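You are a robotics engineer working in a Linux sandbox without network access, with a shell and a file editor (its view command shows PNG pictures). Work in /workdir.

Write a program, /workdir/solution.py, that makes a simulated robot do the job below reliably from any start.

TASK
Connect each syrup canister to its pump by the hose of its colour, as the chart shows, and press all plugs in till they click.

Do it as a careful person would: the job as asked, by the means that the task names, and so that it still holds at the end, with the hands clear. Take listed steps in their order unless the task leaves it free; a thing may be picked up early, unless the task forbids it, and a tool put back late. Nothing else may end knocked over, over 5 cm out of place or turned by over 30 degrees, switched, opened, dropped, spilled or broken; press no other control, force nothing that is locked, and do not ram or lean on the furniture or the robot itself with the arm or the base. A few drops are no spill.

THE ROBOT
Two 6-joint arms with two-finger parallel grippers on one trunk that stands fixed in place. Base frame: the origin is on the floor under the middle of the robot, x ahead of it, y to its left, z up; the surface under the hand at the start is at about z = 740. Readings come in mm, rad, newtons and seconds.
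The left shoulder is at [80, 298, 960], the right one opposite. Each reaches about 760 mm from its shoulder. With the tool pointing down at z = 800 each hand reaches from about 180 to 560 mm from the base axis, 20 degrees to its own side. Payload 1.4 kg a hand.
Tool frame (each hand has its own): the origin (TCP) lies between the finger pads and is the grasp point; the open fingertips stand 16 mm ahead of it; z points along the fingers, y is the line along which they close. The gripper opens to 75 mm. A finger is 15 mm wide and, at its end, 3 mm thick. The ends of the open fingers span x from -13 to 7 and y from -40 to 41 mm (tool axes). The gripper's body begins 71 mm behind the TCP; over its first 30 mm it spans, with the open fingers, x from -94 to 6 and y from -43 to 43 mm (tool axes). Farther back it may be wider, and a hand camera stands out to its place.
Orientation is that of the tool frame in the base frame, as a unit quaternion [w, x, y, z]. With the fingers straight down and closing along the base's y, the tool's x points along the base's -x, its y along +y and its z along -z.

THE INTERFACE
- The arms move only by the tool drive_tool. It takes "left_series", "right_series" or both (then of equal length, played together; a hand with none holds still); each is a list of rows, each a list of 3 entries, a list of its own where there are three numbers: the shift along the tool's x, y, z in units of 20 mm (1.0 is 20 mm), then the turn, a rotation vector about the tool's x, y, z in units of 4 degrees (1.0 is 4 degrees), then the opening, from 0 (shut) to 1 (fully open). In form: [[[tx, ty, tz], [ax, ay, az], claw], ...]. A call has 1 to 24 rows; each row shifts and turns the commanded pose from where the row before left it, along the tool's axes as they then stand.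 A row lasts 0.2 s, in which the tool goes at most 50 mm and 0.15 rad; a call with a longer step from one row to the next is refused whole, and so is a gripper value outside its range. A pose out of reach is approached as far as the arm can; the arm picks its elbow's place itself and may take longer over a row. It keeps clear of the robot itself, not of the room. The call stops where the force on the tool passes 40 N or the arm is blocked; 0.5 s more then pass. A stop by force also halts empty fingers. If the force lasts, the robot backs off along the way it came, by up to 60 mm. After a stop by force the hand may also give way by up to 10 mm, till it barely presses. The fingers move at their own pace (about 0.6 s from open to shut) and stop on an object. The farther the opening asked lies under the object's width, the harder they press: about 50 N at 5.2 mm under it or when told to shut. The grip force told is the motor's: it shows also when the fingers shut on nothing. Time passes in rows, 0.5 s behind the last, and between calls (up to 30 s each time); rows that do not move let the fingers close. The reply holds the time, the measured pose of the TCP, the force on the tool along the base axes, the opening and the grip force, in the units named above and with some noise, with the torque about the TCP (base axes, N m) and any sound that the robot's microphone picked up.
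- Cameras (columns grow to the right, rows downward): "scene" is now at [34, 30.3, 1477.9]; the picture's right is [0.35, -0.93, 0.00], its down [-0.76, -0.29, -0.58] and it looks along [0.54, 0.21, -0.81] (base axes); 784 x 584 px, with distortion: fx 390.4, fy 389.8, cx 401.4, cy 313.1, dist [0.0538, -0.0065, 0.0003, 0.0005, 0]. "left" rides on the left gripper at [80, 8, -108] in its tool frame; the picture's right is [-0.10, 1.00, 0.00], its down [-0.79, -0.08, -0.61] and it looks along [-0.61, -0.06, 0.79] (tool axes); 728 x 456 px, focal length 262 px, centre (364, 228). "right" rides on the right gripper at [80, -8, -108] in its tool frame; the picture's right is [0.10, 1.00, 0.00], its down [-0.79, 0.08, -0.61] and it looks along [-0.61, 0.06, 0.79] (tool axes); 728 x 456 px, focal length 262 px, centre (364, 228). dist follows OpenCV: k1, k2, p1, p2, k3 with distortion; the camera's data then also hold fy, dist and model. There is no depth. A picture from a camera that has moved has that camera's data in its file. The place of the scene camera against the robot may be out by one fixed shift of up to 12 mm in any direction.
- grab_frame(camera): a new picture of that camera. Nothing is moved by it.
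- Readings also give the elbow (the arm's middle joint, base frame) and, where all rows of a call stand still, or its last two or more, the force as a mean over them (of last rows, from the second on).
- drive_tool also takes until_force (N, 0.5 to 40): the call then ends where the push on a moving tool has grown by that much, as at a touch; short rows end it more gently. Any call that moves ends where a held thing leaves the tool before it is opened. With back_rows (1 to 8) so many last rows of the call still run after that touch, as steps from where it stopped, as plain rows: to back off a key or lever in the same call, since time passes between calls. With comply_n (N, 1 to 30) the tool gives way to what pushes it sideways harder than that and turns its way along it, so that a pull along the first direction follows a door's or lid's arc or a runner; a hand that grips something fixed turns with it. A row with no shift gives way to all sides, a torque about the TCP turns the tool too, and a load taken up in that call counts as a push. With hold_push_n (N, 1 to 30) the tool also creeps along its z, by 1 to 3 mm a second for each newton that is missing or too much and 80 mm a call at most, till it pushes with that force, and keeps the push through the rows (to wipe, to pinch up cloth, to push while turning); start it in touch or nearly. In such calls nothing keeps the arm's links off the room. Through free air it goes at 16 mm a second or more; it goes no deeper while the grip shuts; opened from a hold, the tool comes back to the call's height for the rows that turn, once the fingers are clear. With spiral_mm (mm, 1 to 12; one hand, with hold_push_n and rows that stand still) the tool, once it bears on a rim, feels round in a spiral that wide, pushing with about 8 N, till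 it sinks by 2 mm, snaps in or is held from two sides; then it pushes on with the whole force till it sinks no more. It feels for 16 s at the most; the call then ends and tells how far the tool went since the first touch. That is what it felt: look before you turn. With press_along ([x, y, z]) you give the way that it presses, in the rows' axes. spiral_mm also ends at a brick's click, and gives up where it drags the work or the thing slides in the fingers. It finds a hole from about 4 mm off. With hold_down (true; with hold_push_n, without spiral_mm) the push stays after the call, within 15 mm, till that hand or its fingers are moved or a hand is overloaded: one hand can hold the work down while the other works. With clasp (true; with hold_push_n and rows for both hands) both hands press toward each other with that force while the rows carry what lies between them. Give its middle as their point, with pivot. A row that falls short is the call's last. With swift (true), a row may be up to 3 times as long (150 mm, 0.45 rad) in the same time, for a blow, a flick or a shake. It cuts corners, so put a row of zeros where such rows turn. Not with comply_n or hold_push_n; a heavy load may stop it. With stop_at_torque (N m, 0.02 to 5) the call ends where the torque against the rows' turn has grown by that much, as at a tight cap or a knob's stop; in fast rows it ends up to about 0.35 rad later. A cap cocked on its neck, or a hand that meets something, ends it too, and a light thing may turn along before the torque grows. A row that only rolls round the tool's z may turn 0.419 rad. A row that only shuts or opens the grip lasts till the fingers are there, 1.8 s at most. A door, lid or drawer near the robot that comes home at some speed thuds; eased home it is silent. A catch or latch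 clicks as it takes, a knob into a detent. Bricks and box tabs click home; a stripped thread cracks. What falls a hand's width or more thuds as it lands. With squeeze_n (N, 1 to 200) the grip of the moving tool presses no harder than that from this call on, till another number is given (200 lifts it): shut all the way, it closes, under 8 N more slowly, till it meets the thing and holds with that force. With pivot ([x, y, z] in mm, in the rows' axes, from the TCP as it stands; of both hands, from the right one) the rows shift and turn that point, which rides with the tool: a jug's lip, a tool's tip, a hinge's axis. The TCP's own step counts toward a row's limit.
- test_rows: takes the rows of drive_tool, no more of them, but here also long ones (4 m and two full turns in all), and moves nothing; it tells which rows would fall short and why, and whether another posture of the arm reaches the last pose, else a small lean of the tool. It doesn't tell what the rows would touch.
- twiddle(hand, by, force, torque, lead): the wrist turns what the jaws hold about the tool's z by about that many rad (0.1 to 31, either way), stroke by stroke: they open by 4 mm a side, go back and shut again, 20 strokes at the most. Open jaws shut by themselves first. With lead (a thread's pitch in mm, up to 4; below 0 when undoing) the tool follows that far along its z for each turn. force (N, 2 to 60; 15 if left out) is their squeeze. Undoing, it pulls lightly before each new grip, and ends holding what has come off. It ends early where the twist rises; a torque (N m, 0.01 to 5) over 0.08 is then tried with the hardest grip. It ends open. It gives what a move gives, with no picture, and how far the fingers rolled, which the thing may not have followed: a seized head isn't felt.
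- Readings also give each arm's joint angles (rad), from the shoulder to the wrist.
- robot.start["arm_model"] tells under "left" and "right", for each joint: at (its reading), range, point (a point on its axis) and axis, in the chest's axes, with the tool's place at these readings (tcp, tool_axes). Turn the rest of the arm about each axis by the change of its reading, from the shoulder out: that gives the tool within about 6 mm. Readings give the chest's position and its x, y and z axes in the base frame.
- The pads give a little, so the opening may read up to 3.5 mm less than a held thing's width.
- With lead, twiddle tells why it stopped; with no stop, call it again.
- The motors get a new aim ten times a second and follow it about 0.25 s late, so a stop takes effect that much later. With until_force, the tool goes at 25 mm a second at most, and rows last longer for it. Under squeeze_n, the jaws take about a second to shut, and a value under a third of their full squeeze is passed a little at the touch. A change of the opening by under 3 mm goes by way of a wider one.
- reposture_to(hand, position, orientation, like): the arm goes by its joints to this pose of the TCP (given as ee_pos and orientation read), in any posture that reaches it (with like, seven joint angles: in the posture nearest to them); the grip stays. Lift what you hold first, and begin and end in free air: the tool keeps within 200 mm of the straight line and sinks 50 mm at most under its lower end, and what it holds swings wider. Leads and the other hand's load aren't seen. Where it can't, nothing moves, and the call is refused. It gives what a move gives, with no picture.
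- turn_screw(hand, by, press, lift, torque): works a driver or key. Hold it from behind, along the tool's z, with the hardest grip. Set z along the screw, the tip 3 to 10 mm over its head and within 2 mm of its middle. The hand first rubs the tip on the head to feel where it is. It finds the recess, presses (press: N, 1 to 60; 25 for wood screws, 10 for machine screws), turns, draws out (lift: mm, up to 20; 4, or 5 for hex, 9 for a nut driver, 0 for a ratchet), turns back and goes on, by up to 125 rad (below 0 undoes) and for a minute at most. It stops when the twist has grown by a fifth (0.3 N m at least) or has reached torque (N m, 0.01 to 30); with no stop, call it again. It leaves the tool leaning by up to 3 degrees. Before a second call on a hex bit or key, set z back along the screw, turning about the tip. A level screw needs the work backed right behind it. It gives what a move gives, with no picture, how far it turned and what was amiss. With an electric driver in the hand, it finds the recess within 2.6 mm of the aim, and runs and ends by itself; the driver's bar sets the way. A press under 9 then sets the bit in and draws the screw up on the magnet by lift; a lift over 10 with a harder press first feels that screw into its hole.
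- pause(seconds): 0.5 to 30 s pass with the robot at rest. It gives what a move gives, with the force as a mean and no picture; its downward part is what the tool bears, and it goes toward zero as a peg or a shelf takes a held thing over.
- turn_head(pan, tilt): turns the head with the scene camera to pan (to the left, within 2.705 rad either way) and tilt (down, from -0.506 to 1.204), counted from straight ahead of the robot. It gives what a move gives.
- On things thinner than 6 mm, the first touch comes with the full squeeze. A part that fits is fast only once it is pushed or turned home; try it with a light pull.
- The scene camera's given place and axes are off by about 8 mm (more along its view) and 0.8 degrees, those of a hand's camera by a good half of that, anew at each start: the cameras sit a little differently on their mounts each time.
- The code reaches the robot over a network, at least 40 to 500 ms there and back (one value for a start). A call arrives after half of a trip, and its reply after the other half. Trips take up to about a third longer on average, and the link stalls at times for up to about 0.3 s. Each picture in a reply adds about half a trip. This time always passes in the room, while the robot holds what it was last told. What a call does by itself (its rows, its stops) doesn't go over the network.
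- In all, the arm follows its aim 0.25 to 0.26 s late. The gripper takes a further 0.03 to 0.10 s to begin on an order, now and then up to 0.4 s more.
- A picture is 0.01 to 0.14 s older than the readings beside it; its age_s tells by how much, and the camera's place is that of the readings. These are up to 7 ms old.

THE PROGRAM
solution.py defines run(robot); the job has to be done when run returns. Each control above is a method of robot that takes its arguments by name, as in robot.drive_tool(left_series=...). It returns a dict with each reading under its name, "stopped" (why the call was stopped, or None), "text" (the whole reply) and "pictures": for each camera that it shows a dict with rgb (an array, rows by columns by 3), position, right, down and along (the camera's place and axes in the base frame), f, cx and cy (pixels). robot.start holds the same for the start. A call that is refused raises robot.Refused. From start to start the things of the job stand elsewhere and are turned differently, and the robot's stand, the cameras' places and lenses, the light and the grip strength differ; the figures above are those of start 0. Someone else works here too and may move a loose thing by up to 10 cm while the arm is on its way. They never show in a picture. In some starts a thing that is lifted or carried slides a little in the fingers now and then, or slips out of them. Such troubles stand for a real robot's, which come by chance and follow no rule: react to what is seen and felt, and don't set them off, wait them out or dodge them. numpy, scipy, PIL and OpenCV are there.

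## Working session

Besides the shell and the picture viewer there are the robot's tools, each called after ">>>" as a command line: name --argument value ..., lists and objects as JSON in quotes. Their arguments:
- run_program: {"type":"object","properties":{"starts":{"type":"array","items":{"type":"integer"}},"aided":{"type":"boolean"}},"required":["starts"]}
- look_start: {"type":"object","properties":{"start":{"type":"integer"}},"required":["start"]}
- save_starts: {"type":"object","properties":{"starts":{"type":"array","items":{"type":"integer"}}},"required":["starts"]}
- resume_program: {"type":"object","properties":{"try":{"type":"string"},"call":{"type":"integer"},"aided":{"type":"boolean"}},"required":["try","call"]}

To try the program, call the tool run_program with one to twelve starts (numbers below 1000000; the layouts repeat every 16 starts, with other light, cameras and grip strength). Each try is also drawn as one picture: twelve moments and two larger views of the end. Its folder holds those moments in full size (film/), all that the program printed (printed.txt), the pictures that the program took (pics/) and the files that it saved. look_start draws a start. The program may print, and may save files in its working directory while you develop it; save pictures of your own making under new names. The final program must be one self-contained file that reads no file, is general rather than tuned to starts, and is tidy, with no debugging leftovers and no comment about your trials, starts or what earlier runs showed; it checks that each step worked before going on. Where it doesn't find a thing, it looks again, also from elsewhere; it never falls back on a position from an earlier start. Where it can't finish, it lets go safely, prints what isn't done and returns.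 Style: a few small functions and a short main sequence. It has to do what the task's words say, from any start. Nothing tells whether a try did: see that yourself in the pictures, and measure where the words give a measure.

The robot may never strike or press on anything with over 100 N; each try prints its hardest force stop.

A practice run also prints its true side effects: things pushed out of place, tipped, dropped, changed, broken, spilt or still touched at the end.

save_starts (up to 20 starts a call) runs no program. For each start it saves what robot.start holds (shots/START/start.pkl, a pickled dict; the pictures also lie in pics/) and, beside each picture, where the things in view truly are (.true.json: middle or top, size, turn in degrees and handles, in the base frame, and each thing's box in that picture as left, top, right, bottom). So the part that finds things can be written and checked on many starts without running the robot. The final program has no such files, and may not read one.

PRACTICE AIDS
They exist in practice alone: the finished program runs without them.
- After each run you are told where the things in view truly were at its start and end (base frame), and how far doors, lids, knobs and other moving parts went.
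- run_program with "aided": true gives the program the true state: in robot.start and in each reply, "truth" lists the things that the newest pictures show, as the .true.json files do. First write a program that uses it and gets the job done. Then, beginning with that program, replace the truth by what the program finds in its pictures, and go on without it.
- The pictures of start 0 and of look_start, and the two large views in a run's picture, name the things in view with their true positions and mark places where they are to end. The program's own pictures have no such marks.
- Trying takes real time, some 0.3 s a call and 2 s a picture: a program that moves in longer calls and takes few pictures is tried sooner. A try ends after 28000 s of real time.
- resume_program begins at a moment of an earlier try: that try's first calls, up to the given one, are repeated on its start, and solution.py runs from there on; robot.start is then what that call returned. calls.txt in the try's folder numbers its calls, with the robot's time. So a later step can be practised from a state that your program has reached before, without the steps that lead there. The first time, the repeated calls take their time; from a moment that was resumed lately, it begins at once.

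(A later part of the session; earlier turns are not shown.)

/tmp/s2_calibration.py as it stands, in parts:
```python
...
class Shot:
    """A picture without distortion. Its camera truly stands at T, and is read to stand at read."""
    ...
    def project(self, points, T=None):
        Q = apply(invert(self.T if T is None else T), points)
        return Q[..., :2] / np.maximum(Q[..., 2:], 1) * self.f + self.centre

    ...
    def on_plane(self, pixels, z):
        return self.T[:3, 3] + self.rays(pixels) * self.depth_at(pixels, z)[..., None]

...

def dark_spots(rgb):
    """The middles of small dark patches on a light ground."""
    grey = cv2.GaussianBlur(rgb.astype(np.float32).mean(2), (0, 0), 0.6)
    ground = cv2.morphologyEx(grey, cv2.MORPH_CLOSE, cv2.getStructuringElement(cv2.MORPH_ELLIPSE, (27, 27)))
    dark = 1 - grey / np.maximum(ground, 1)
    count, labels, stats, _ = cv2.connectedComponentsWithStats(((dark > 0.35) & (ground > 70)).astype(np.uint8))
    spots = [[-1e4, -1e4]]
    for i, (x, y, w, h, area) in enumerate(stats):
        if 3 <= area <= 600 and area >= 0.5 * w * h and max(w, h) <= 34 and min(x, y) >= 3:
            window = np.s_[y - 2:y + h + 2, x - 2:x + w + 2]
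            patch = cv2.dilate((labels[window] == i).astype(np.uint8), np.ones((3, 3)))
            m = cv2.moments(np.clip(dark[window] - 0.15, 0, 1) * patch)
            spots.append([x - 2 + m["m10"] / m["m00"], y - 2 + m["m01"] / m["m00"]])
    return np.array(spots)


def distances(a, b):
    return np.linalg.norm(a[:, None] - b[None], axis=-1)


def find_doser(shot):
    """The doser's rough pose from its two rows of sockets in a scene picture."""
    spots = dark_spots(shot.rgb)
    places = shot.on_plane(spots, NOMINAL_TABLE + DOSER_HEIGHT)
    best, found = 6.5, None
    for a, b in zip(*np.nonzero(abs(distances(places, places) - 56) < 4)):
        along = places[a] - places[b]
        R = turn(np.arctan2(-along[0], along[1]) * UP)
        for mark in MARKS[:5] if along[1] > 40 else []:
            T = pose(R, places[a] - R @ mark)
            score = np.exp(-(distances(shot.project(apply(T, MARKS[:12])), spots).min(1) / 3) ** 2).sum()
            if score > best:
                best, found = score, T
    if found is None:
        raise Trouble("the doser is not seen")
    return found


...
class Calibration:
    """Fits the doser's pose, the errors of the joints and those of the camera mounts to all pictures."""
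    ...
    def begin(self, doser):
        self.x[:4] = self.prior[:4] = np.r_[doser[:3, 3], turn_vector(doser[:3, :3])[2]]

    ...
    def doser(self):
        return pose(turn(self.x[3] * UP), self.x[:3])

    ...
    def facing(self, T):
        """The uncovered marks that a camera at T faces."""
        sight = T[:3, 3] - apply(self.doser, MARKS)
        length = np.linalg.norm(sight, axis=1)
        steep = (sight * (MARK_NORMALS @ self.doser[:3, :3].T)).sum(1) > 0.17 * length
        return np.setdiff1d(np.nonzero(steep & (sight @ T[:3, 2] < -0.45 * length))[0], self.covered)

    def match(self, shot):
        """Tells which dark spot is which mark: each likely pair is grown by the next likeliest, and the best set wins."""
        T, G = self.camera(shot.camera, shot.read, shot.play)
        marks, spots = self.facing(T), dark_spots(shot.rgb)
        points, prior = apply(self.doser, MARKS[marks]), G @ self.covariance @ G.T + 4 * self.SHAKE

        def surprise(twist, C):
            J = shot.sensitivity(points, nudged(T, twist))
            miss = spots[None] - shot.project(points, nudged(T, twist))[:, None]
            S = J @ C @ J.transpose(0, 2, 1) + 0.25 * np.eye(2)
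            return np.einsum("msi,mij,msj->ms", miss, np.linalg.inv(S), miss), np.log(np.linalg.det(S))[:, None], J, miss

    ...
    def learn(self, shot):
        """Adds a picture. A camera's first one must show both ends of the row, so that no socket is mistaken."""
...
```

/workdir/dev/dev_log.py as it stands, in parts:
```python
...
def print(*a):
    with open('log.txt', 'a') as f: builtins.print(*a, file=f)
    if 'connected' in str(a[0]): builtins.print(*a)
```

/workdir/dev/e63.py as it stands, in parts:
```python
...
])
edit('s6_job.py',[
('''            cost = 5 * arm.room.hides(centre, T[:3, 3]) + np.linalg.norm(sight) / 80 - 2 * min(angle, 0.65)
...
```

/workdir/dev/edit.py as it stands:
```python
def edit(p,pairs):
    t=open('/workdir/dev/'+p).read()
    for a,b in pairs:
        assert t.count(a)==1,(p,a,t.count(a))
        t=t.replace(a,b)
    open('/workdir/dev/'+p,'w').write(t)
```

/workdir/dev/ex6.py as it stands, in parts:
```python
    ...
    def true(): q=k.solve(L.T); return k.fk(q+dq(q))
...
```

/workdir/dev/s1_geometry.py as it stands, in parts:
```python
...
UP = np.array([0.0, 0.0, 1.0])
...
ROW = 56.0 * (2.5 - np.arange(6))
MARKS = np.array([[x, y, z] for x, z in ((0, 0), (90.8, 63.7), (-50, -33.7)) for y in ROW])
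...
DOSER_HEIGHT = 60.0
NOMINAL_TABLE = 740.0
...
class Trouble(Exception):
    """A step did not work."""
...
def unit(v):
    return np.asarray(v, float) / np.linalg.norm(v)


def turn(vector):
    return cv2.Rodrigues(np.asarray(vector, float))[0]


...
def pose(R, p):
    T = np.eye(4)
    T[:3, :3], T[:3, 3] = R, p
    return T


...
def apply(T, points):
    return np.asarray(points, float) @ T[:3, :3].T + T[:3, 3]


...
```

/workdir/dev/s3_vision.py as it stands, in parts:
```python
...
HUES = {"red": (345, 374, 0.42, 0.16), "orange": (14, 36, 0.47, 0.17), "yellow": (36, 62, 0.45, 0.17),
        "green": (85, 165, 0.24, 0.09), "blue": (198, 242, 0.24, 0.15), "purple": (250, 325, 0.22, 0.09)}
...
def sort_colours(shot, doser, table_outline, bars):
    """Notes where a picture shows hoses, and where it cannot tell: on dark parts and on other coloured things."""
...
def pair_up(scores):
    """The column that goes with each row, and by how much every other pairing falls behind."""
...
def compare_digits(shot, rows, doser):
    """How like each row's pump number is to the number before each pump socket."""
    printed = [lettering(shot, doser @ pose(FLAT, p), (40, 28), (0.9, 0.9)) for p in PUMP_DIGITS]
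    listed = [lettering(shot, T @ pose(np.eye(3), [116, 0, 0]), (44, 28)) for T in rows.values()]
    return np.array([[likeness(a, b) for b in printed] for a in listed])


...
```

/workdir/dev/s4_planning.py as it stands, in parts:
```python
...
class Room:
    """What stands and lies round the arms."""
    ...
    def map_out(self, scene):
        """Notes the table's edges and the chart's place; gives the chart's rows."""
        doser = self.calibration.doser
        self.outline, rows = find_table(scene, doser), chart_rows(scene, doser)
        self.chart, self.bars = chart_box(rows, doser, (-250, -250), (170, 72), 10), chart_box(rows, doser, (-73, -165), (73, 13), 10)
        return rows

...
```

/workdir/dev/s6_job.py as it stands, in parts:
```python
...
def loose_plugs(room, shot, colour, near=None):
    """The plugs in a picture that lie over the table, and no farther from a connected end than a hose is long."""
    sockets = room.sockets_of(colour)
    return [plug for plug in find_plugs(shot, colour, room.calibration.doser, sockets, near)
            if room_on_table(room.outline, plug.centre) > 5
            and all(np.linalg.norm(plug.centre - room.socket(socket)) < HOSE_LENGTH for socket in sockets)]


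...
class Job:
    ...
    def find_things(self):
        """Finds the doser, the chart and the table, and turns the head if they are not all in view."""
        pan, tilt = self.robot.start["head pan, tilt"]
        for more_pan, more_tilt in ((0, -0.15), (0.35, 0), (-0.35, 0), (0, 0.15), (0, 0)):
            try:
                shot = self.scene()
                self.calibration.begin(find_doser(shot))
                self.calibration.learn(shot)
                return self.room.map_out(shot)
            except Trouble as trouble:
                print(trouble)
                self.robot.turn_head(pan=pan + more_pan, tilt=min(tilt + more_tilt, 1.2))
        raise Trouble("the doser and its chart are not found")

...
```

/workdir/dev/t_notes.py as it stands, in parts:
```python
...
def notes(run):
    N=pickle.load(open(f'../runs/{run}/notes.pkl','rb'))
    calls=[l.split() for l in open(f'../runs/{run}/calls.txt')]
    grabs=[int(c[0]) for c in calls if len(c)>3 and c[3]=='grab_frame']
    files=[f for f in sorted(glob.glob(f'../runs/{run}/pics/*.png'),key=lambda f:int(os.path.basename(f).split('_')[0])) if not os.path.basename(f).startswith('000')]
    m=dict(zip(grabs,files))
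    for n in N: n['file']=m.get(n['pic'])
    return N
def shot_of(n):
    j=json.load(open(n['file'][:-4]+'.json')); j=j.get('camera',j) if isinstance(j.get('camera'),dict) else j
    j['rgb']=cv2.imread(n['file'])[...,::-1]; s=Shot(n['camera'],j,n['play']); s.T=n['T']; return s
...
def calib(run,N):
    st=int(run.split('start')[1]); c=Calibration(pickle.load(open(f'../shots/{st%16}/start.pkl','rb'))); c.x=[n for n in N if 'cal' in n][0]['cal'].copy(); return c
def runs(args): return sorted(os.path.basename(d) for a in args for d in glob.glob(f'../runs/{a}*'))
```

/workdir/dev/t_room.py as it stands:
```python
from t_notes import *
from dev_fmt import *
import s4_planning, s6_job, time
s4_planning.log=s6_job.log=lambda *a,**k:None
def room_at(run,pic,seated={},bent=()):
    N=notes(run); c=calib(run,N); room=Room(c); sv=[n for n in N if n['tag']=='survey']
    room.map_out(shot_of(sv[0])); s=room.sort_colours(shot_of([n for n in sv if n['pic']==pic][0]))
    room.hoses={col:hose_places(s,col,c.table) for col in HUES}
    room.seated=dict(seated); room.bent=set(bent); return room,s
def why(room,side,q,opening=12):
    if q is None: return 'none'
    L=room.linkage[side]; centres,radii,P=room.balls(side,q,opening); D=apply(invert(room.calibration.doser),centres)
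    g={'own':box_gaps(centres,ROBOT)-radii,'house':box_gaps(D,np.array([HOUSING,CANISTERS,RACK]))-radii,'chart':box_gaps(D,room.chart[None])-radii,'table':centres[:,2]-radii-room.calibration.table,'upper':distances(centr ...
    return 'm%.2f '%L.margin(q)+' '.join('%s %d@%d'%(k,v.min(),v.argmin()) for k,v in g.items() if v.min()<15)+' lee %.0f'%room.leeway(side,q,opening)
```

View /tmp/m.png

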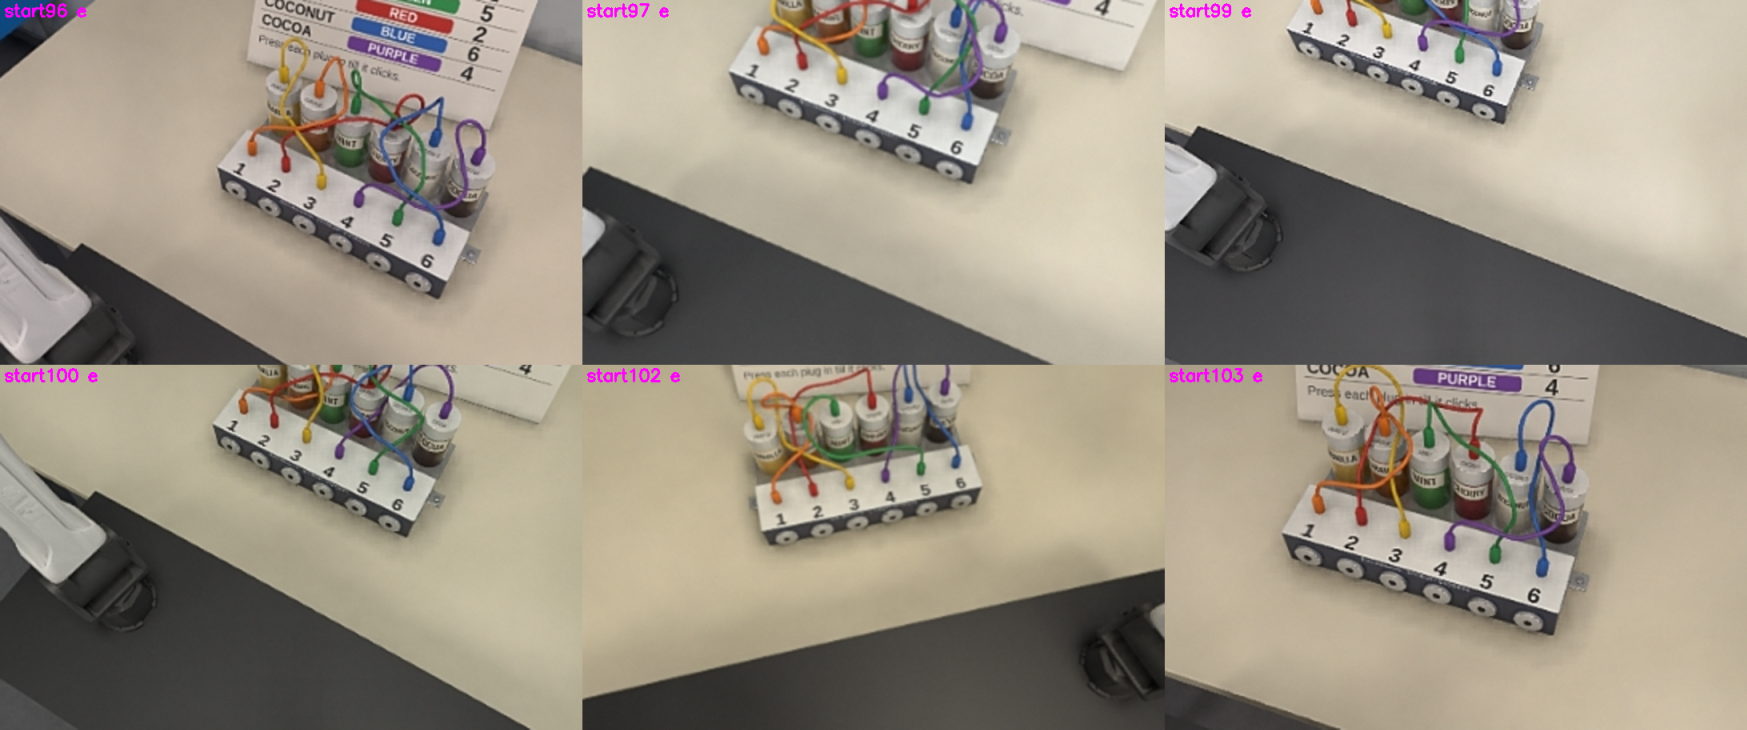

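```bash
cd /workdir; grep -n -B14 -A22 "passed its limit" runs/034_start103/log.txt | cut -c1-230 | head -70; echo; grep -B14 -A5 "arm was blocked" runs/034_start102/log.txt | cut -c1-200; ls runs/034_start96/pics | head -8
```

```text
292-          !! drive_tool None ['heard: snap']
293-  920 c443 p436 press 9 [ 0.36  0.45 12.88] [-6.5, -1.5, 16.9] True
294-  921 c444 p436 SEATED orange 0
295-  928 c448 p448 survey {5: 'blue', 10: 'blue', 4: 'green', 8: 'green', 2: 'yellow', 6: 'yellow', 3: 'purple', 11: 'purple', 1: 'red', 9: 'red', 0: 'orange'} set()
296-  928 c448 p448 candidate orange Plug([368.2 106.8 741.7] yaw -136 dip 2 q 0.85) Plan(STAGE left a-90 cost 8.0 g 0.2 open 22 roll 0 s 0.4 goal [333. 153.] dir -119) 0.0 0
297-  928 c448 p448 candidate orange Plug([401.9 228.8 762.9] yaw 76 dip -1 q 0.71) None 0.0 0
298-  928 c448 p448 candidate orange Plug([405.  166.  746.9] yaw 71 dip -1 q 0.53) None 0.0 0
299-  928 c448 p448 CHOSEN orange 7 Plan(STAGE left a-90 cost 8.0 g 0.2 open 22 roll 0 s 0.4 goal [333. 153.] dir -119)
300-  939 c451 p451 side view Plug([364.5  91.8 741.7] yaw -174 dip 1 q 0.80) Plug([364.1 100.3 749.2] yaw -129 dip 35 q 0.85)
301-  939 c451 p451 revised Plan(direct left a55 cost 3.0 g 1.1 open 44 roll 39 s 1.9 goal [541. 308.] dir -19)
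302-  947 c454 p454 top view Plug([363.9 101.  749.3] yaw -131 dip 35 q 0.85)
303-  947 c454 p454 revised Plan(direct left a55 cost 3.1 g 1.1 open 44 roll 39 s 1.9 goal [541. 308.] dir -19)
304-  947 c454 p454 landing 1 [-143.  -61.  104.] 7.6
305-  956 c463 p454 down [0.2  0.44 2.56]
306:          !! drive_tool stopped in row 1 (left hand): the force on the tool passed its limit at 40 N (the readings are from after the stop); the commanded pose is now the measured one ['stopped in row 1 (left hand): the force 
307:the left arm was stopped: stopped in row 1 (left hand): the force on the tool passed its limit at 40 N (the readings are from after the stop); the commanded pose is now the measured one
308-  966 c469 p469 survey {5: 'blue', 10: 'blue', 4: 'green', 8: 'green', 2: 'yellow', 6: 'yellow', 3: 'purple', 11: 'purple', 1: 'red', 9: 'red', 0: 'orange'} set()
309-  966 c469 p469 candidate orange Plug([366.6 108.  741.7] yaw -133 dip 1 q 0.87) Plan(STAGE left a-90 cost 8.0 g 0.1 open 22 roll 0 s 0.4 goal [333. 153.] dir -119) 0.0 0
310-  966 c469 p469 candidate orange Plug([402.3 227.7 750.5] yaw 79 dip -1 q 0.75) None 0.0 0
311-  966 c469 p469 candidate orange Plug([397.2 262.9 781. ] yaw -137 dip 1 q 0.63) None 0.0 0
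312-  966 c469 p469 CHOSEN orange 7 Plan(STAGE left a-90 cost 8.0 g 0.1 open 22 roll 0 s 0.4 goal [333. 153.] dir -119)
313-  979 c472 p472 side view Plug([363.7  92.6 741.7] yaw -172 dip 1 q 0.77) Plug([362.7 101.5 749.4] yaw -124 dip 36 q 0.85)
314-  979 c472 p472 revised Plan(direct left a60 cost 3.7 g 1.2 open 40 roll 20 s 2.0 goal [541. 308.] dir -19)
315-  986 c474 p474 top view Plug([361.7 104.8 751.2] yaw -120 dip 40 q 0.86)
316-  986 c474 p474 revised Plan(direct left a60 cost 3.2 g 0.6 open 40 roll 19 s 2.0 goal [541. 308.] dir -19)
317-  986 c474 p474 landing 1 [-141.  -69.  104.] 8.5
318-  991 c478 p474 down [ 0.1  -0.43  0.27]
319-  992 c479 p474 shut 12.3 [ 1.25 -0.71  0.46]
320-  994 c480 p474 landing 1 [-143.  -69.  104.] 8.3
321-  999 c482 p482 hover [] [0. 0. 0.] 0.0
322- 1002 c484 p482 probe [2. 0.] [  3.44  -0.06 -11.05]
323- 1005 c485 p482 press 5 [2.48 0.99 7.51] [-0.7, -0.4, 8.0] False
324- 1006 c486 p482 press 9 [2.9  1.23 8.64] [-1.5, 0.2, 11.6] False
325-          !! drive_tool None ['heard: snap']
326- 1007 c487 p482 press 11 [ 2.68  0.42 12.22] [-1.2, 1.3, 11.3] True
327- 1008 c488 p482 SEATED orange 7
328- 1016 c492 p492 survey {5: 'blue', 10: 'blue', 4: 'green', 8: 'green', 2: 'yellow', 6: 'yellow', 3: 'purple', 11: 'purple', 1: 'red', 9: 'red', 0: 'orange', 7: 'orange'} set()
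329-all six hoses are connected, and all plugs have clicked

  576 c287 p287 candidate orange Plug([358.  -48.2 744.5] yaw -156 dip 1 q 0.63) None 0.0 0
  576 c287 p287 CHOSEN orange 7 Plan(direct left a75 cost 2.7 g 0.2 open 22 roll 0 s 2.5 goal [491. -12.] dir -22)
  590 c290 p290 side view Plug([291.  -14.7 744.5] yaw 43 dip 1 q 0.87) Plug([291.1 -14.7 744.5] yaw 43 dip 1 q 0.87)
  590 c290 p290 revised Plan(direct left a75 cost 2.6 g 0.1 open 22 roll 0 s 2.5 goal [491. -12.] dir -22)
  594 c292 p292 top view Plug([289.9 -15.1 745.1] yaw 42 dip 5 q 0.84)
  594 c292 p292 revised Plan(direct left a75 cost 2.5 g 0.0 open 22 roll 0 s 2.5 goal [491. -12.] dir -22)
  594 c292 p292 landing 1 [-189.    1.   84.] 8.4
  600 c297 p292 down [ 0.02  0.53 -0.81]
  601 c298 p292 shut 12.0 [-0.42  0.42 -0.93]
  602 c299 p292 landing 1 [-189.    4.   84.] 8.4
  609 c302 p302 hover [] [-0.  0. -0.] 0.0
  612 c304 p302 probe [2. 0.] [  3.53   0.97 -12.06]
  615 c305 p302 press 5 [ 2.3  -0.21  6.81] [-2.1, 0.4, 7.1] False
  616 c306 p302 press 9 [1.98 0.05 8.27] [-6.5, 3.1, 11.9] False
          !! drive_tool stopped in row 1 (left hand): the arm was blocked; the commanded pose is now the measured one ['heard: snap', 'stopped in row 1 (left hand): the arm was blocked; the commanded 
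  619 c308 p302 press 11 [3.52 1.01 6.84] [-0.2, -0.6, -0.3] True
  620 c309 p302 SEATED orange 7
  628 c313 p313 survey {1: 'red', 9: 'red', 2: 'yellow', 6: 'yellow', 3: 'purple', 11: 'purple', 0: 'orange', 7: 'orange'} set()
  628 c313 p313 candidate green Plug([ 270.1 -281.6  744.4] yaw -168 dip 0 q 0.87) Plan(direct right a60 cost 4.9 g 4.4 open 34 roll -13 s 0.0 goal [ 394. -176.] dir -2) 0.0 2.0
  628 c313 p313 candidate blue Plug([507.  139.1 744.5] yaw 12 dip -0 q 0.84) Plan(direct right a60 cost 5.4 g 4.8 open 34 roll 13 s 0.1 goal [ 392. -232.] dir -22) 0.0 2.0
000_left.json
000_left.png
000_right.json
000_right.png
000_scene.json
000_scene.png
007_scene.json
007_scene.png
```

```bash
cd /workdir/dev; ls ../runs/034_start96/pics | grep scene.png | head -4; cat > t_fd.py <<'E'
from t_room import *
def load(f):
    j=json.load(open(f[:-4]+'.json')); j=j.get('camera',j) if isinstance(j.get('camera'),dict) else j
    j['rgb']=cv2.imread(f)[...,::-1]; return Shot('scene',j)
def best(shot,tol=4,sig=3):
    spots = dark_spots(shot.rgb); places = shot.on_plane(spots, NOMINAL_TABLE + DOSER_HEIGHT); out=[(0,None)]
    for a, b in zip(*np.nonzero(abs(distances(places, places) - 56) < tol)):
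        along = places[a] - places[b]; R = turn(np.arctan2(-along[0], along[1]) * UP)
        for mark in MARKS[:5] if along[1] > 40 else []:
            T = pose(R, places[a] - R @ mark)
            out.append((np.exp(-(distances(shot.project(apply(T, MARKS[:12])), spots).min(1) / sig) ** 2).sum(),T))
    return max(out,key=lambda o:o[0]),spots
if __name__=='__main__':
  for run in runs(['016','019','024','025','029','031','034']):
    f=[f for f in sorted(glob.glob(f'../runs/{run}/pics/*_scene.png')) if '/000' not in f][0]
    s=load(f); (sc,T),spots=best(s); print(run,round(sc,1),T[:3,3].round(), distances(s.project(apply(T, MARKS[:12])), spots).min(1).round(1))
    if run=='034_start96':
        im=cv2.resize(s.rgb[180:400,280:560,::-1],None,fx=4,fy=4,interpolation=cv2.INTER_CUBIC)
        for p in spots: cv2.circle(im,tuple(((p-[280,180])*4+1.5).astype(int)),9,(0,255,0),1)
        cv2.imwrite('/tmp/m.png',im)
E
python3 t_fd.py
```

```text
000_scene.png
007_scene.png
009_scene.png
053_scene.png
016_start11 11.1 [445. 235. 800.] [0.9 0.5 0.  0.4 0.8 1.  1.3 0.8 0.6 0.6 0.9 1.1]
016_start13 12.0 [404.  12. 800.] [0.2 0.1 0.  0.1 0.2 0.2 0.2 0.1 0.1 0.2 0.2 0.1]
016_start14 10.4 [411.  85. 800.] [1.  0.5 0.  0.5 1.  1.4 1.6 1.2 1.  1.1 1.4 1.9]
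016_start4 7.5 [420. 234. 800.] [1.6 0.8 0.  0.9 1.8 2.7 3.2 2.5 2.1 2.1 2.6 3.5]
016_start6 7.5 [418. -80. 800.] [2.8 1.8 0.9 0.  0.9 1.8 3.6 2.8 2.2 2.  2.2 2.9]
016_start9 11.9 [348. 171. 800.] [0.4 0.2 0.  0.1 0.2 0.2 0.1 0.2 0.3 0.4 0.4 0.3]
019_start0 7.8 [409. 242. 800.] [2.9 1.9 0.9 0.  0.9 1.7 3.9 2.9 2.1 1.7 1.8 2.3]
019_start1 11.1 [399. 228. 800.] [1.2 0.8 0.3 0.  0.4 0.7 1.5 1.1 0.8 0.7 0.8 1. ]
019_start13 12.0 [404.  12. 800.] [0.2 0.1 0.  0.1 0.2 0.2 0.2 0.1 0.1 0.2 0.2 0.1]
019_start15 11.8 [453. 280. 800.] [0.5 0.2 0.  0.2 0.4 0.5 0.6 0.3 0.3 0.3 0.4 0.6]
019_start2 11.5 [402. 121. 800.] [0.7 0.5 0.3 0.  0.3 0.7 0.7 0.7 0.6 0.6 0.7 0.9]
019_start6 7.5 [418. -79. 800.] [2.8 1.8 0.9 0.  0.9 1.8 3.6 2.8 2.2 2.  2.2 2.9]
024_start18 10.9 [415. 128. 800.] [ 0.3  0.3  0.2  0.   0.1  0.3 18.   0.3  0.3  0.3  0.3  0.4]
024_start19 9.4 [410. 272. 800.] [1.1 0.5 0.  0.5 1.2 1.9 2.2 1.7 1.6 1.5 1.8 2.4]
024_start21 9.4 [362.  81. 800.] [2.1 1.4 0.7 0.  0.5 1.1 2.7 2.  1.5 1.2 1.4 1.8]
024_start23 11.6 [442. 211. 800.] [0.9 0.5 0.3 0.  0.2 0.5 0.9 0.6 0.4 0.3 0.4 0.5]
024_start24 12.0 [400.  25. 800.] [0.2 0.1 0.1 0.  0.  0.1 0.3 0.2 0.2 0.2 0.2 0.2]
024_start26 11.6 [468. 282. 800.] [0.6 0.4 0.1 0.  0.3 0.7 0.4 0.6 0.5 0.6 0.7 1. ]
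025_start21 9.4 [362.  81. 800.] [2.1 1.4 0.7 0.  0.5 1.1 2.7 2.  1.5 1.2 1.4 1.8]
025_start25 10.4 [357. 182. 800.] [1.5 1.  0.5 0.  0.5 1.  1.9 1.5 1.2 1.  1.2 1.5]
025_start37 11.4 [332.  59. 800.] [0.8 0.4 0.  0.4 0.6 0.7 1.1 0.7 0.6 0.6 0.8 1. ]
029_start41 11.9 [354. 175. 800.] [0.3 0.2 0.1 0.  0.1 0.1 0.4 0.3 0.2 0.1 0.2 0.2]
029_start53 8.4 [364.  83. 800.] [2.3 1.6 0.8 0.  0.8 1.6 3.2 2.4 1.8 1.6 1.8 2.4]
029_start57 11.6 [361. 169. 800.] [0.9 0.7 0.4 0.2 0.  0.2 0.8 0.6 0.5 0.5 0.3 0.5]
029_start69 8.8 [355.  72. 800.] [1.3 0.7 0.  0.8 1.5 2.4 2.2 1.7 1.6 1.7 2.2 3. ]
031_start34 11.8 [413. 114. 800.] [0.2 0.1 0.  0.1 0.2 0.4 0.6 0.5 0.4 0.3 0.4 0.7]
031_start73 12.0 [364. 180. 800.] [0.1 0.1 0.1 0.  0.  0.1 0.2 0.1 0.1 0.1 0.1 0.2]
031_start85 11.9 [353.  62. 800.] [0.1 0.1 0.  0.  0.1 0.3 0.2 0.2 0.3 0.2 0.3 0.4]
031_start89 9.1 [359. 170. 800.] [1.3 0.7 0.  0.6 1.3 2.1 2.2 1.8 1.6 1.5 2.  2.6]
034_start100 10.4 [431. 230. 800.] [1.2 0.8 0.4 0.  0.5 0.9 1.9 1.6 1.4 1.1 1.2 1.4]
034_start102 7.8 [419. -86. 800.] [ 0.1  0.   0.1 11.2  0.5  0.7 17.8  0.3  0.5  0.6 14.2 32.3]
034_start103 12.0 [445. 215. 800.] [0.  0.  0.1 0.  0.1 0.  0.2 0.2 0.2 0.1 0.1 0.1]
034_start96 6.1 [439. 212. 800.] [2.9 2.  1.  0.  1.2 2.5 4.2 3.5 2.9 2.6 2.9 3.8]
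034_start97 12.0 [398. 225. 800.] [0.1 0.1 0.2 0.1 0.  0.1 0.2 0.2 0.2 0.1 0.1 0.2]
034_start99 11.4 [409. 280. 800.] [0.7 0.5 0.3 0.  0.3 0.7 1.2 1.  0.7 0.5 0.7 0.8]
```

View /tmp/m.png

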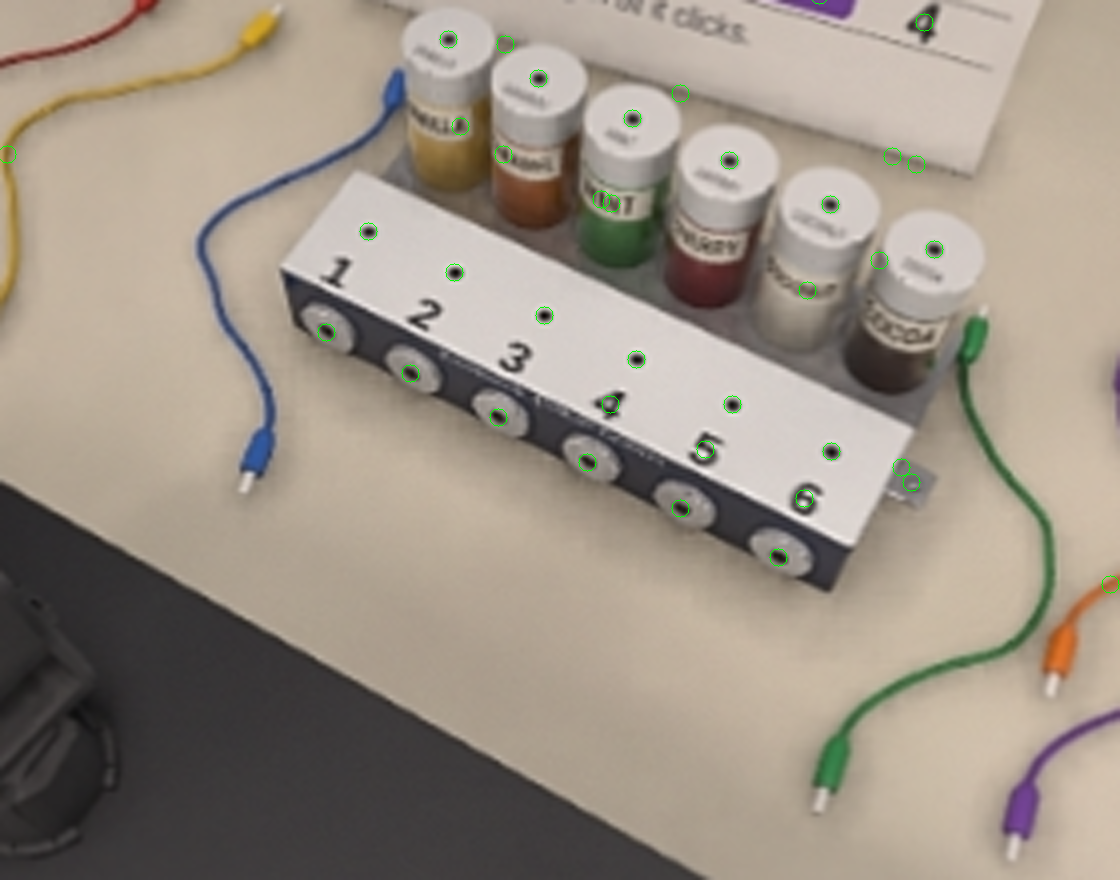

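```bash
cd /workdir/dev; cat > t_fd2.py <<'E'
from t_fd import *
def darkness(rgb):
    grey = cv2.GaussianBlur(rgb.astype(np.float32).mean(2), (0, 0), 0.6)
    ground = cv2.morphologyEx(grey, cv2.MORPH_CLOSE, cv2.getStructuringElement(cv2.MORPH_ELLIPSE, (27, 27)))
    return 1 - grey / np.maximum(ground, 1), ground
for run in runs(['016','019','024','025','029','031','034']):
    N=notes(run); sv=[n for n in N if n['tag']=='survey']; c=calib(run,N); s=shot_of(sv[0])
    d,g=darkness(s.rgb); px=s.project(apply(c.doser,MARKS)).round().astype(int)
    v=[d[y-1:y+2,x-1:x+2].max() for x,y in px]
    print(run,np.round(v[:12],2), 'ground',g[px[:12,1],px[:12,0]].min().round(), 'found',(distances(s.project(apply(c.doser,MARKS)),dark_spots(s.rgb)).min(1)<1.5).sum())
E
python3 t_fd2.py
```

```text
016_start11 [0.66 0.73 0.73 0.7  0.74 0.75 0.7  0.71 0.68 0.65 0.65 0.69] ground 228.0 found 18
016_start13 [0.69 0.68 0.71 0.75 0.72 0.7  0.61 0.66 0.7  0.68 0.63 0.63] ground 216.0 found 18
016_start14 [0.65 0.7  0.71 0.72 0.75 0.76 0.66 0.69 0.72 0.7  0.65 0.57] ground 210.0 found 18
016_start4 [0.68 0.69 0.76 0.8  0.78 0.75 0.61 0.65 0.66 0.73 0.76 0.77] ground 208.0 found 18
016_start6 [0.82 0.81 0.82 0.81 0.79 0.77 0.81 0.81 0.8  0.75 0.68 0.68] ground 176.0 found 18
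016_start9 [0.58 0.7  0.67 0.72 0.7  0.65 0.57 0.62 0.63 0.66 0.7  0.66] ground 233.0 found 18
019_start0 [0.78 0.73 0.77 0.79 0.8  0.79 0.71 0.75 0.78 0.78 0.77 0.8 ] ground 224.0 found 18
019_start1 [0.45 0.56 0.56 0.52 0.62 0.61 0.46 0.49 0.56 0.52 0.52 0.55] ground 210.0 found 18
019_start13 [0.68 0.68 0.7  0.75 0.73 0.7  0.62 0.67 0.7  0.69 0.62 0.62] ground 216.0 found 18
019_start15 [0.62 0.62 0.68 0.68 0.68 0.76 0.57 0.56 0.63 0.64 0.71 0.69] ground 236.0 found 18
019_start2 [0.73 0.75 0.69 0.76 0.73 0.78 0.64 0.7  0.73 0.78 0.73 0.75] ground 206.0 found 17
019_start6 [0.82 0.82 0.82 0.81 0.79 0.77 0.81 0.81 0.8  0.75 0.68 0.68] ground 176.0 found 18
024_start18 [0.54 0.64 0.62 0.58 0.6  0.6  0.5  0.5  0.58 0.54 0.6  0.53] ground 214.0 found 17
024_start19 [0.47 0.49 0.51 0.56 0.52 0.56 0.45 0.47 0.44 0.47 0.47 0.53] ground 199.0 found 18
024_start21 [0.67 0.68 0.7  0.72 0.73 0.7  0.65 0.65 0.63 0.66 0.66 0.68] ground 169.0 found 18
024_start23 [0.76 0.75 0.77 0.79 0.81 0.76 0.66 0.7  0.71 0.76 0.71 0.7 ] ground 177.0 found 18
024_start24 [0.62 0.66 0.69 0.64 0.66 0.61 0.56 0.61 0.62 0.62 0.59 0.55] ground 198.0 found 18
024_start26 [0.53 0.63 0.67 0.62 0.69 0.7  0.62 0.58 0.57 0.62 0.53 0.64] ground 217.0 found 16
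025_start21 [0.67 0.69 0.71 0.72 0.73 0.7  0.65 0.64 0.62 0.66 0.66 0.67] ground 169.0 found 18
025_start25 [0.8  0.83 0.83 0.82 0.83 0.83 0.78 0.76 0.8  0.83 0.82 0.83] ground 208.0 found 18
025_start37 [0.8  0.81 0.79 0.81 0.8  0.79 0.75 0.78 0.79 0.81 0.8  0.79] ground 199.0 found 18
029_start41 [0.78 0.79 0.81 0.82 0.78 0.81 0.72 0.73 0.78 0.79 0.77 0.79] ground 238.0 found 18
029_start53 [0.75 0.77 0.76 0.77 0.78 0.74 0.74 0.71 0.78 0.73 0.8  0.71] ground 223.0 found 18
029_start57 [0.56 0.63 0.59 0.61 0.66 0.64 0.52 0.51 0.51 0.6  0.58 0.62] ground 183.0 found 18
029_start69 [0.65 0.66 0.7  0.68 0.69 0.68 0.64 0.62 0.66 0.67 0.67 0.67] ground 180.0 found 18
031_start34 [0.67 0.66 0.7  0.74 0.72 0.72 0.55 0.65 0.66 0.69 0.65 0.65] ground 233.0 found 18
031_start73 [0.59 0.56 0.61 0.57 0.66 0.63 0.51 0.55 0.55 0.6  0.63 0.59] ground 209.0 found 18
031_start85 [0.8  0.8  0.79 0.79 0.79 0.8  0.74 0.76 0.8  0.81 0.78 0.71] ground 225.0 found 18
031_start89 [0.6  0.59 0.74 0.64 0.7  0.69 0.55 0.63 0.62 0.61 0.68 0.62] ground 205.0 found 18
034_start100 [0.56 0.6  0.67 0.63 0.63 0.64 0.56 0.6  0.57 0.52 0.58 0.61] ground 184.0 found 17
034_start102 [0.55 0.52 0.55 0.49 0.51 0.46 0.47 0.48 0.51 0.51 0.47 0.4 ] ground 195.0 found 16
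034_start103 [0.73 0.81 0.78 0.77 0.76 0.81 0.67 0.71 0.75 0.73 0.77 0.77] ground 183.0 found 18
034_start96 [0.68 0.66 0.71 0.72 0.68 0.69 0.66 0.63 0.65 0.68 0.69 0.7 ] ground 188.0 found 18
034_start97 [0.55 0.63 0.63 0.62 0.68 0.68 0.54 0.56 0.58 0.6  0.64 0.56] ground 211.0 found 18
034_start99 [0.58 0.61 0.67 0.64 0.71 0.78 0.63 0.64 0.68 0.62 0.67 0.64] ground 216.0 found 18
```

```bash
cd /workdir/dev; cat > e64.py <<'E'
from edit import edit
edit('s2_calibration.py',[
('''def dark_spots(rgb):
    """The middles of small dark patches on a light ground."""
    grey = cv2.GaussianBlur(rgb.astype(np.float32).mean(2), (0, 0), 0.6)
''','''def distances(a, b):
    return np.linalg.norm(a[:, None] - b[None], axis=-1)


def dark_spots(shot):
    """The middles of small dark patches on a light ground; from as far as the scene camera they may be faint."""
    grey = cv2.GaussianBlur(shot.rgb.astype(np.float32).mean(2), (0, 0), 0.6)
'''),
('''    dark = 1 - grey / np.maximum(ground, 1)
    count, labels, stats, _ = cv2.connectedComponentsWithStats(((dark > 0.35) & (ground > 70)).astype(np.uint8))
    spots = [[-1e4, -1e4]]
    for i, (x, y, w, h, area) in enumerate(stats):
        if 3 <= area <= 600 and area >= 0.5 * w * h and max(w, h) <= 34 and min(x, y) >= 3:
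            window = np.s_[y - 2:y + h + 2, x - 2:x + w + 2]
            patch = cv2.dilate((labels[window] == i).astype(np.uint8), np.ones((3, 3)))
            m = cv2.moments(np.clip(dark[window] - 0.15, 0, 1) * patch)
            spots.append([x - 2 + m["m10"] / m["m00"], y - 2 + m["m01"] / m["m00"]])
    return np.array(spots)


def distances(a, b):
    return np.linalg.norm(a[:, None] - b[None], axis=-1)
''','''    dark, spots = 1 - grey / np.maximum(ground, 1), np.full((1, 2), -1e4)
    for least, widest in [(0.35, 34), (0.23, 7)] if shot.camera == "scene" else [(0.35, 34)]:
        _, labels, stats, _ = cv2.connectedComponentsWithStats(((dark > least) & (ground > 70)).astype(np.uint8))
        for i, (x, y, w, h, area) in enumerate(stats):
            if 3 <= area <= 600 and area >= 0.5 * w * h and max(w, h) <= widest and min(x, y) >= 3:
                window = np.s_[y - 2:y + h + 2, x - 2:x + w + 2]
                patch = cv2.dilate((labels[window] == i).astype(np.uint8), np.ones((3, 3)))
                m = cv2.moments(np.clip(dark[window] - 0.15, 0, 1) * patch)
                spot = np.array([[x - 2 + m["m10"] / m["m00"], y - 2 + m["m01"] / m["m00"]]])
                spots = np.vstack([spots, spot]) if distances(spots, spot).min() > 2 else spots
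    return spots
'''),
('''    """The doser's rough pose from its two rows of sockets in a scene picture."""
    spots = dark_spots(shot.rgb)
    places = shot.on_plane(spots, NOMINAL_TABLE + DOSER_HEIGHT)
    best, found = 6.5, None
    for a, b in zip(*np.nonzero(abs(distances(places, places) - 56) < 4)):
        along = places[a] - places[b]
        R = turn(np.arctan2(-along[0], along[1]) * UP)
        for mark in MARKS[:5] if along[1] > 40 else []:
            T = pose(R, places[a] - R @ mark)
            score = np.exp(-(distances(shot.project(apply(T, MARKS[:12])), spots).min(1) / 3) ** 2).sum()
            if score > best:
                best, found = score, T
    if found is None:
        raise Trouble("the doser is not seen")
    return found
''','''    """The doser's rough pose from its two rows of sockets in a scene picture, whose camera's height is uncertain."""
    spots, top, best, found = dark_spots(shot), NOMINAL_TABLE + DOSER_HEIGHT, 7.5, None
    for height in top + np.arange(-45, 46, 15):
        places = shot.on_plane(spots, height)
        for a, b in zip(*np.nonzero(abs(distances(places, places) - abs(ROW[3] - ROW[0])) < 3)):
            along = places[a] - places[b]
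            R = turn(np.arctan2(-along[0], along[1]) * UP)
            for mark in MARKS[:3] if unit(along)[1] > 0.7 else []:
                T = pose(R, places[a] - R @ mark)
                score = np.exp(-(distances(shot.project(apply(T, MARKS[:12])), spots).min(1) / 2.5) ** 2).sum()
                if score > best:
                    best, found = score, pose(R, shot.on_plane(shot.project(T[:3, 3]), top))
    if found is None:
        raise Trouble("the doser is not seen")
    return found
'''),
('marks, spots = self.facing(T), dark_spots(shot.rgb)','marks, spots = self.facing(T), dark_spots(shot)'),
])
edit('s6_job.py',[
('spots = dark_spots(shot.rgb)','spots = dark_spots(shot)'),
('''                self.calibration.learn(shot)
                return self.room.map_out(shot)
''','''                if not self.calibration.learn(shot):
                    raise Trouble("too little of the doser is seen")
                return self.room.map_out(shot)
'''),
])
E
python3 e64.py; cat > t_fd3.py <<'E'
from t_fd import *
for run in runs(['016','019','024','025','029','031','034']):
    f=[f for f in sorted(glob.glob(f'../runs/{run}/pics/*_scene.png')) if '/000' not in f][0]
    s=load(f); N=notes(run); c=calib(run,N); t=time.time(); T=find_doser(s); t=time.time()-t
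    st=pickle.load(open(f'../shots/{int(run.split("start")[1])%16}/start.pkl','rb')); k=Calibration(st); k.begin(T); ok=k.learn(s)
    print(run,T[:3,3].round(),c.doser[:3,3].round(),ok,len(s.marks),np.abs(s.project(apply(k.doser,MARKS[s.marks]))-s.pixels).max().round(2),len(dark_spots(s)),round(t,1))
E
python3 t_fd3.py
```

```text
016_start11 [445. 234. 800.] [445. 220. 797.] True 18 0.25 140 0.1
016_start13 [404.  12. 800.] [399.  29. 797.] True 18 0.15 142 0.1
016_start14 [411.  84. 800.] [396.  64. 796.] True 18 0.27 134 0.1
016_start4 [420. 232. 800.] [398. 215. 798.] True 18 0.14 139 0.1
016_start6 [417. -79. 800.] [397. -94. 799.] True 18 0.26 164 0.2
016_start9 [348. 171. 800.] [345. 170. 799.] True 18 0.24 143 0.1
019_start0 [409. 243. 800.] [404. 214. 796.] True 18 0.17 154 0.1
019_start1 [399. 228. 800.] [404. 212. 798.] True 18 0.28 117 0.1
019_start13 [404.  12. 800.] [398.  29. 798.] True 18 0.14 146 0.1
019_start15 [453. 280. 800.] [447. 273. 796.] True 18 0.1 122 0.1
019_start2 [402. 120. 800.] [384. 129. 801.] True 18 0.22 150 0.1
019_start6 [417. -79. 800.] [397. -93. 799.] True 18 0.25 161 0.2
024_start18 [415. 127. 800.] [386. 128. 800.] True 18 0.19 146 0.1
024_start19 [411. 272. 800.] [396. 274. 798.] True 17 0.28 110 0.1
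024_start21 [362.  82. 800.] [344.  67. 800.] True 18 0.24 136 0.1
024_start23 [442. 211. 800.] [452. 220. 796.] True 18 0.28 120 0.1
024_start24 [400.  25. 800.] [407.  22. 796.] True 18 0.31 115 0.1
024_start26 [468. 282. 800.] [443. 274. 796.] True 17 0.2 128 0.1
025_start21 [362.  82. 800.] [344.  67. 799.] True 18 0.25 132 0.1
025_start25 [357. 182. 800.] [346. 169. 798.] True 18 0.16 113 0.1
025_start37 [332.  59. 800.] [344.  68. 799.] True 18 0.24 139 0.1
029_start41 [354. 175. 800.] [346. 169. 798.] True 18 0.19 126 0.1
029_start53 [364.  84. 800.] [345.  68. 800.] True 18 0.2 165 0.2
029_start57 [361. 168. 800.] [345. 169. 798.] True 18 0.23 116 0.1
029_start69 [355.  72. 800.] [345.  66. 800.] True 18 0.25 134 0.1
031_start34 [413. 114. 800.] [384. 130. 800.] True 18 0.2 134 0.1
031_start73 [364. 180. 800.] [345. 169. 799.] True 18 0.24 112 0.1
031_start85 [353.  62. 800.] [344.  67. 800.] True 18 0.25 143 0.2
031_start89 [359. 169. 800.] [345. 170. 799.] True 18 0.19 137 0.1
034_start100 [432. 231. 800.] [398. 215. 797.] True 17 0.24 107 0.1
034_start102 [419. -86. 800.] [397. -93. 798.] True 18 0.46 134 0.1
034_start103 [445. 215. 800.] [452. 223. 796.] True 18 0.22 133 0.1
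034_start96 [439. 213. 800.] [403. 215. 797.] True 18 0.33 127 0.1
034_start97 [398. 225. 800.] [403. 214. 797.] True 18 0.3 115 0.1
034_start99 [409. 280. 800.] [397. 274. 797.] True 18 0.31 110 0.1
```

>>> save_starts --starts '[5000,5001,5002,5003,5004,5005,5006,5007,5008,5009,5010,5011,5012,5013,5014,5015,5016,5017,5018,5019]'

```text
shots/5000: start.pkl, pics/000_scene.true.json, pics/000_right.true.json, pics/000_left.true.json
shots/5001: start.pkl, pics/000_scene.true.json, pics/000_right.true.json, pics/000_left.true.json
shots/5002: start.pkl, pics/000_scene.true.json, pics/000_right.true.json, pics/000_left.true.json
shots/5003: start.pkl, pics/000_scene.true.json, pics/000_right.true.json, pics/000_left.true.json
shots/5004: start.pkl, pics/000_scene.true.json, pics/000_right.true.json, pics/000_left.true.json
shots/5005: start.pkl, pics/000_scene.true.json, pics/000_right.true.json, pics/000_left.true.json
shots/5006: start.pkl, pics/000_scene.true.json, pics/000_right.true.json, pics/000_left.true.json
shots/5007: start.pkl, pics/000_scene.true.json, pics/000_right.true.json, pics/000_left.true.json
shots/5008: start.pkl, pics/000_scene.true.json, pics/000_right.true.json, pics/000_left.true.json
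shots/5009: start.pkl, pics/000_scene.true.json, pics/000_right.true.json, pics/000_left.true.json
shots/5010: start.pkl, pics/000_scene.true.json, pics/000_right.true.json, pics/000_left.true.json
shots/5011: start.pkl, pics/000_scene.true.json, pics/000_right.true.json, pics/000_left.true.json
shots/5012: start.pkl, pics/000_scene.true.json, pics/000_right.true.json, pics/000_left.true.json
shots/5013: start.pkl, pics/000_scene.true.json, pics/000_right.true.json, pics/000_left.true.json
shots/5014: start.pkl, pics/000_scene.true.json, pics/000_right.true.json, pics/000_left.true.json
shots/5015: start.pkl, pics/000_scene.true.json, pics/000_right.true.json, pics/000_left.true.json
shots/5016: start.pkl, pics/000_scene.true.json, pics/000_right.true.json, pics/000_left.true.json
shots/5017: start.pkl, pics/000_scene.true.json, pics/000_right.true.json, pics/000_left.true.json
shots/5018: start.pkl, pics/000_scene.true.json, pics/000_right.true.json, pics/000_left.true.json
shots/5019: start.pkl, pics/000_scene.true.json, pics/000_right.true.json, pics/000_left.true.json
```

>>> save_starts --starts '[5020,5021,5022,5023,5024,5025,5026,5027,5028,5029,5030,5031,5032,5033,5034,5035,5036,5037,5038,5039]'

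```text
shots/5020: start.pkl, pics/000_scene.true.json, pics/000_right.true.json, pics/000_left.true.json
shots/5021: start.pkl, pics/000_scene.true.json, pics/000_right.true.json, pics/000_left.true.json
shots/5022: start.pkl, pics/000_scene.true.json, pics/000_right.true.json, pics/000_left.true.json
shots/5023: start.pkl, pics/000_scene.true.json, pics/000_right.true.json, pics/000_left.true.json
shots/5024: start.pkl, pics/000_scene.true.json, pics/000_right.true.json, pics/000_left.true.json
shots/5025: start.pkl, pics/000_scene.true.json, pics/000_right.true.json, pics/000_left.true.json
shots/5026: start.pkl, pics/000_scene.true.json, pics/000_right.true.json, pics/000_left.true.json
shots/5027: start.pkl, pics/000_scene.true.json, pics/000_right.true.json, pics/000_left.true.json
shots/5028: start.pkl, pics/000_scene.true.json, pics/000_right.true.json, pics/000_left.true.json
shots/5029: start.pkl, pics/000_scene.true.json, pics/000_right.true.json, pics/000_left.true.json
shots/5030: start.pkl, pics/000_scene.true.json, pics/000_right.true.json, pics/000_left.true.json
shots/5031: start.pkl, pics/000_scene.true.json, pics/000_right.true.json, pics/000_left.true.json
shots/5032: start.pkl, pics/000_scene.true.json, pics/000_right.true.json, pics/000_left.true.json
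shots/5033: start.pkl, pics/000_scene.true.json, pics/000_right.true.json, pics/000_left.true.json
shots/5034: start.pkl, pics/000_scene.true.json, pics/000_right.true.json, pics/000_left.true.json
shots/5035: start.pkl, pics/000_scene.true.json, pics/000_right.true.json, pics/000_left.true.json
shots/5036: start.pkl, pics/000_scene.true.json, pics/000_right.true.json, pics/000_left.true.json
shots/5037: start.pkl, pics/000_scene.true.json, pics/000_right.true.json, pics/000_left.true.json
shots/5038: start.pkl, pics/000_scene.true.json, pics/000_right.true.json, pics/000_left.true.json
shots/5039: start.pkl, pics/000_scene.true.json, pics/000_right.true.json, pics/000_left.true.json
```

```bash
cd /workdir/dev; cat > t_many.py <<'E'
from t_room import *
for k in map(int,sys.argv[1:]):
    st=pickle.load(open(f'../shots/{k}/start.pkl','rb')); c=Calibration(st); s=Shot('scene',st['pictures']['scene']); room=Room(c)
    try:
        c.begin(find_doser(s)); ok=c.learn(s); rows=room.map_out(s)
    except Trouble as t:
        print(k,k%16,'TROUBLE',t); continue
    pumps,lead=pair_up(compare_digits(s,rows,c.doser)); room.sort_colours(s)
    tr=json.load(open(f'../shots/{k}/pics/000_scene.true.json')); tr=tr if isinstance(tr,list) else list(tr.values())[0]
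    out=[]
    for col in HUES:
        ps=loose_plugs(room,s,col); T=[np.array(t['centre'] if 'centre' in t else t['middle']) for t in tr if t['name']==col+' hose plug']
        miss=[t for t in T if not any(np.linalg.norm(p.centre-t)<60 for p in ps)]
        out.append(col[0]+':'+'/'.join('%.2f'%p.quality for p in ps)+('!'*len(miss)))
    print(k,k%16,ok,len(s.marks),''.join(r[0] for r in rows),pumps,round(lead,2),len(room.outline),'bright',int(np.median(s.rgb[250:400,300:500].max(2))),' '.join(out),flush=True)
E
(python3 t_many.py $(seq 5000 5019) > /tmp/a.txt 2>&1 &  python3 t_many.py $(seq 5020 5039) > /tmp/b.txt 2>&1; wait); cat /tmp/a.txt /tmp/b.txt
```

```text
Traceback (most recent call last):
  File "/workdir/dev/t_many.py", line 12, in <module>
    ps=loose_plugs(room,s,col); T=[np.array(t['centre'] if 'centre' in t else t['middle']) for t in tr if t['name']==col+' hose plug']
                                                                                                    ^^
TypeError: 'float' object is not iterable
Traceback (most recent call last):
  File "/workdir/dev/t_many.py", line 12, in <module>
    ps=loose_plugs(room,s,col); T=[np.array(t['centre'] if 'centre' in t else t['middle']) for t in tr if t['name']==col+' hose plug']
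                                                                                                    ^^
TypeError: 'float' object is not iterable
```

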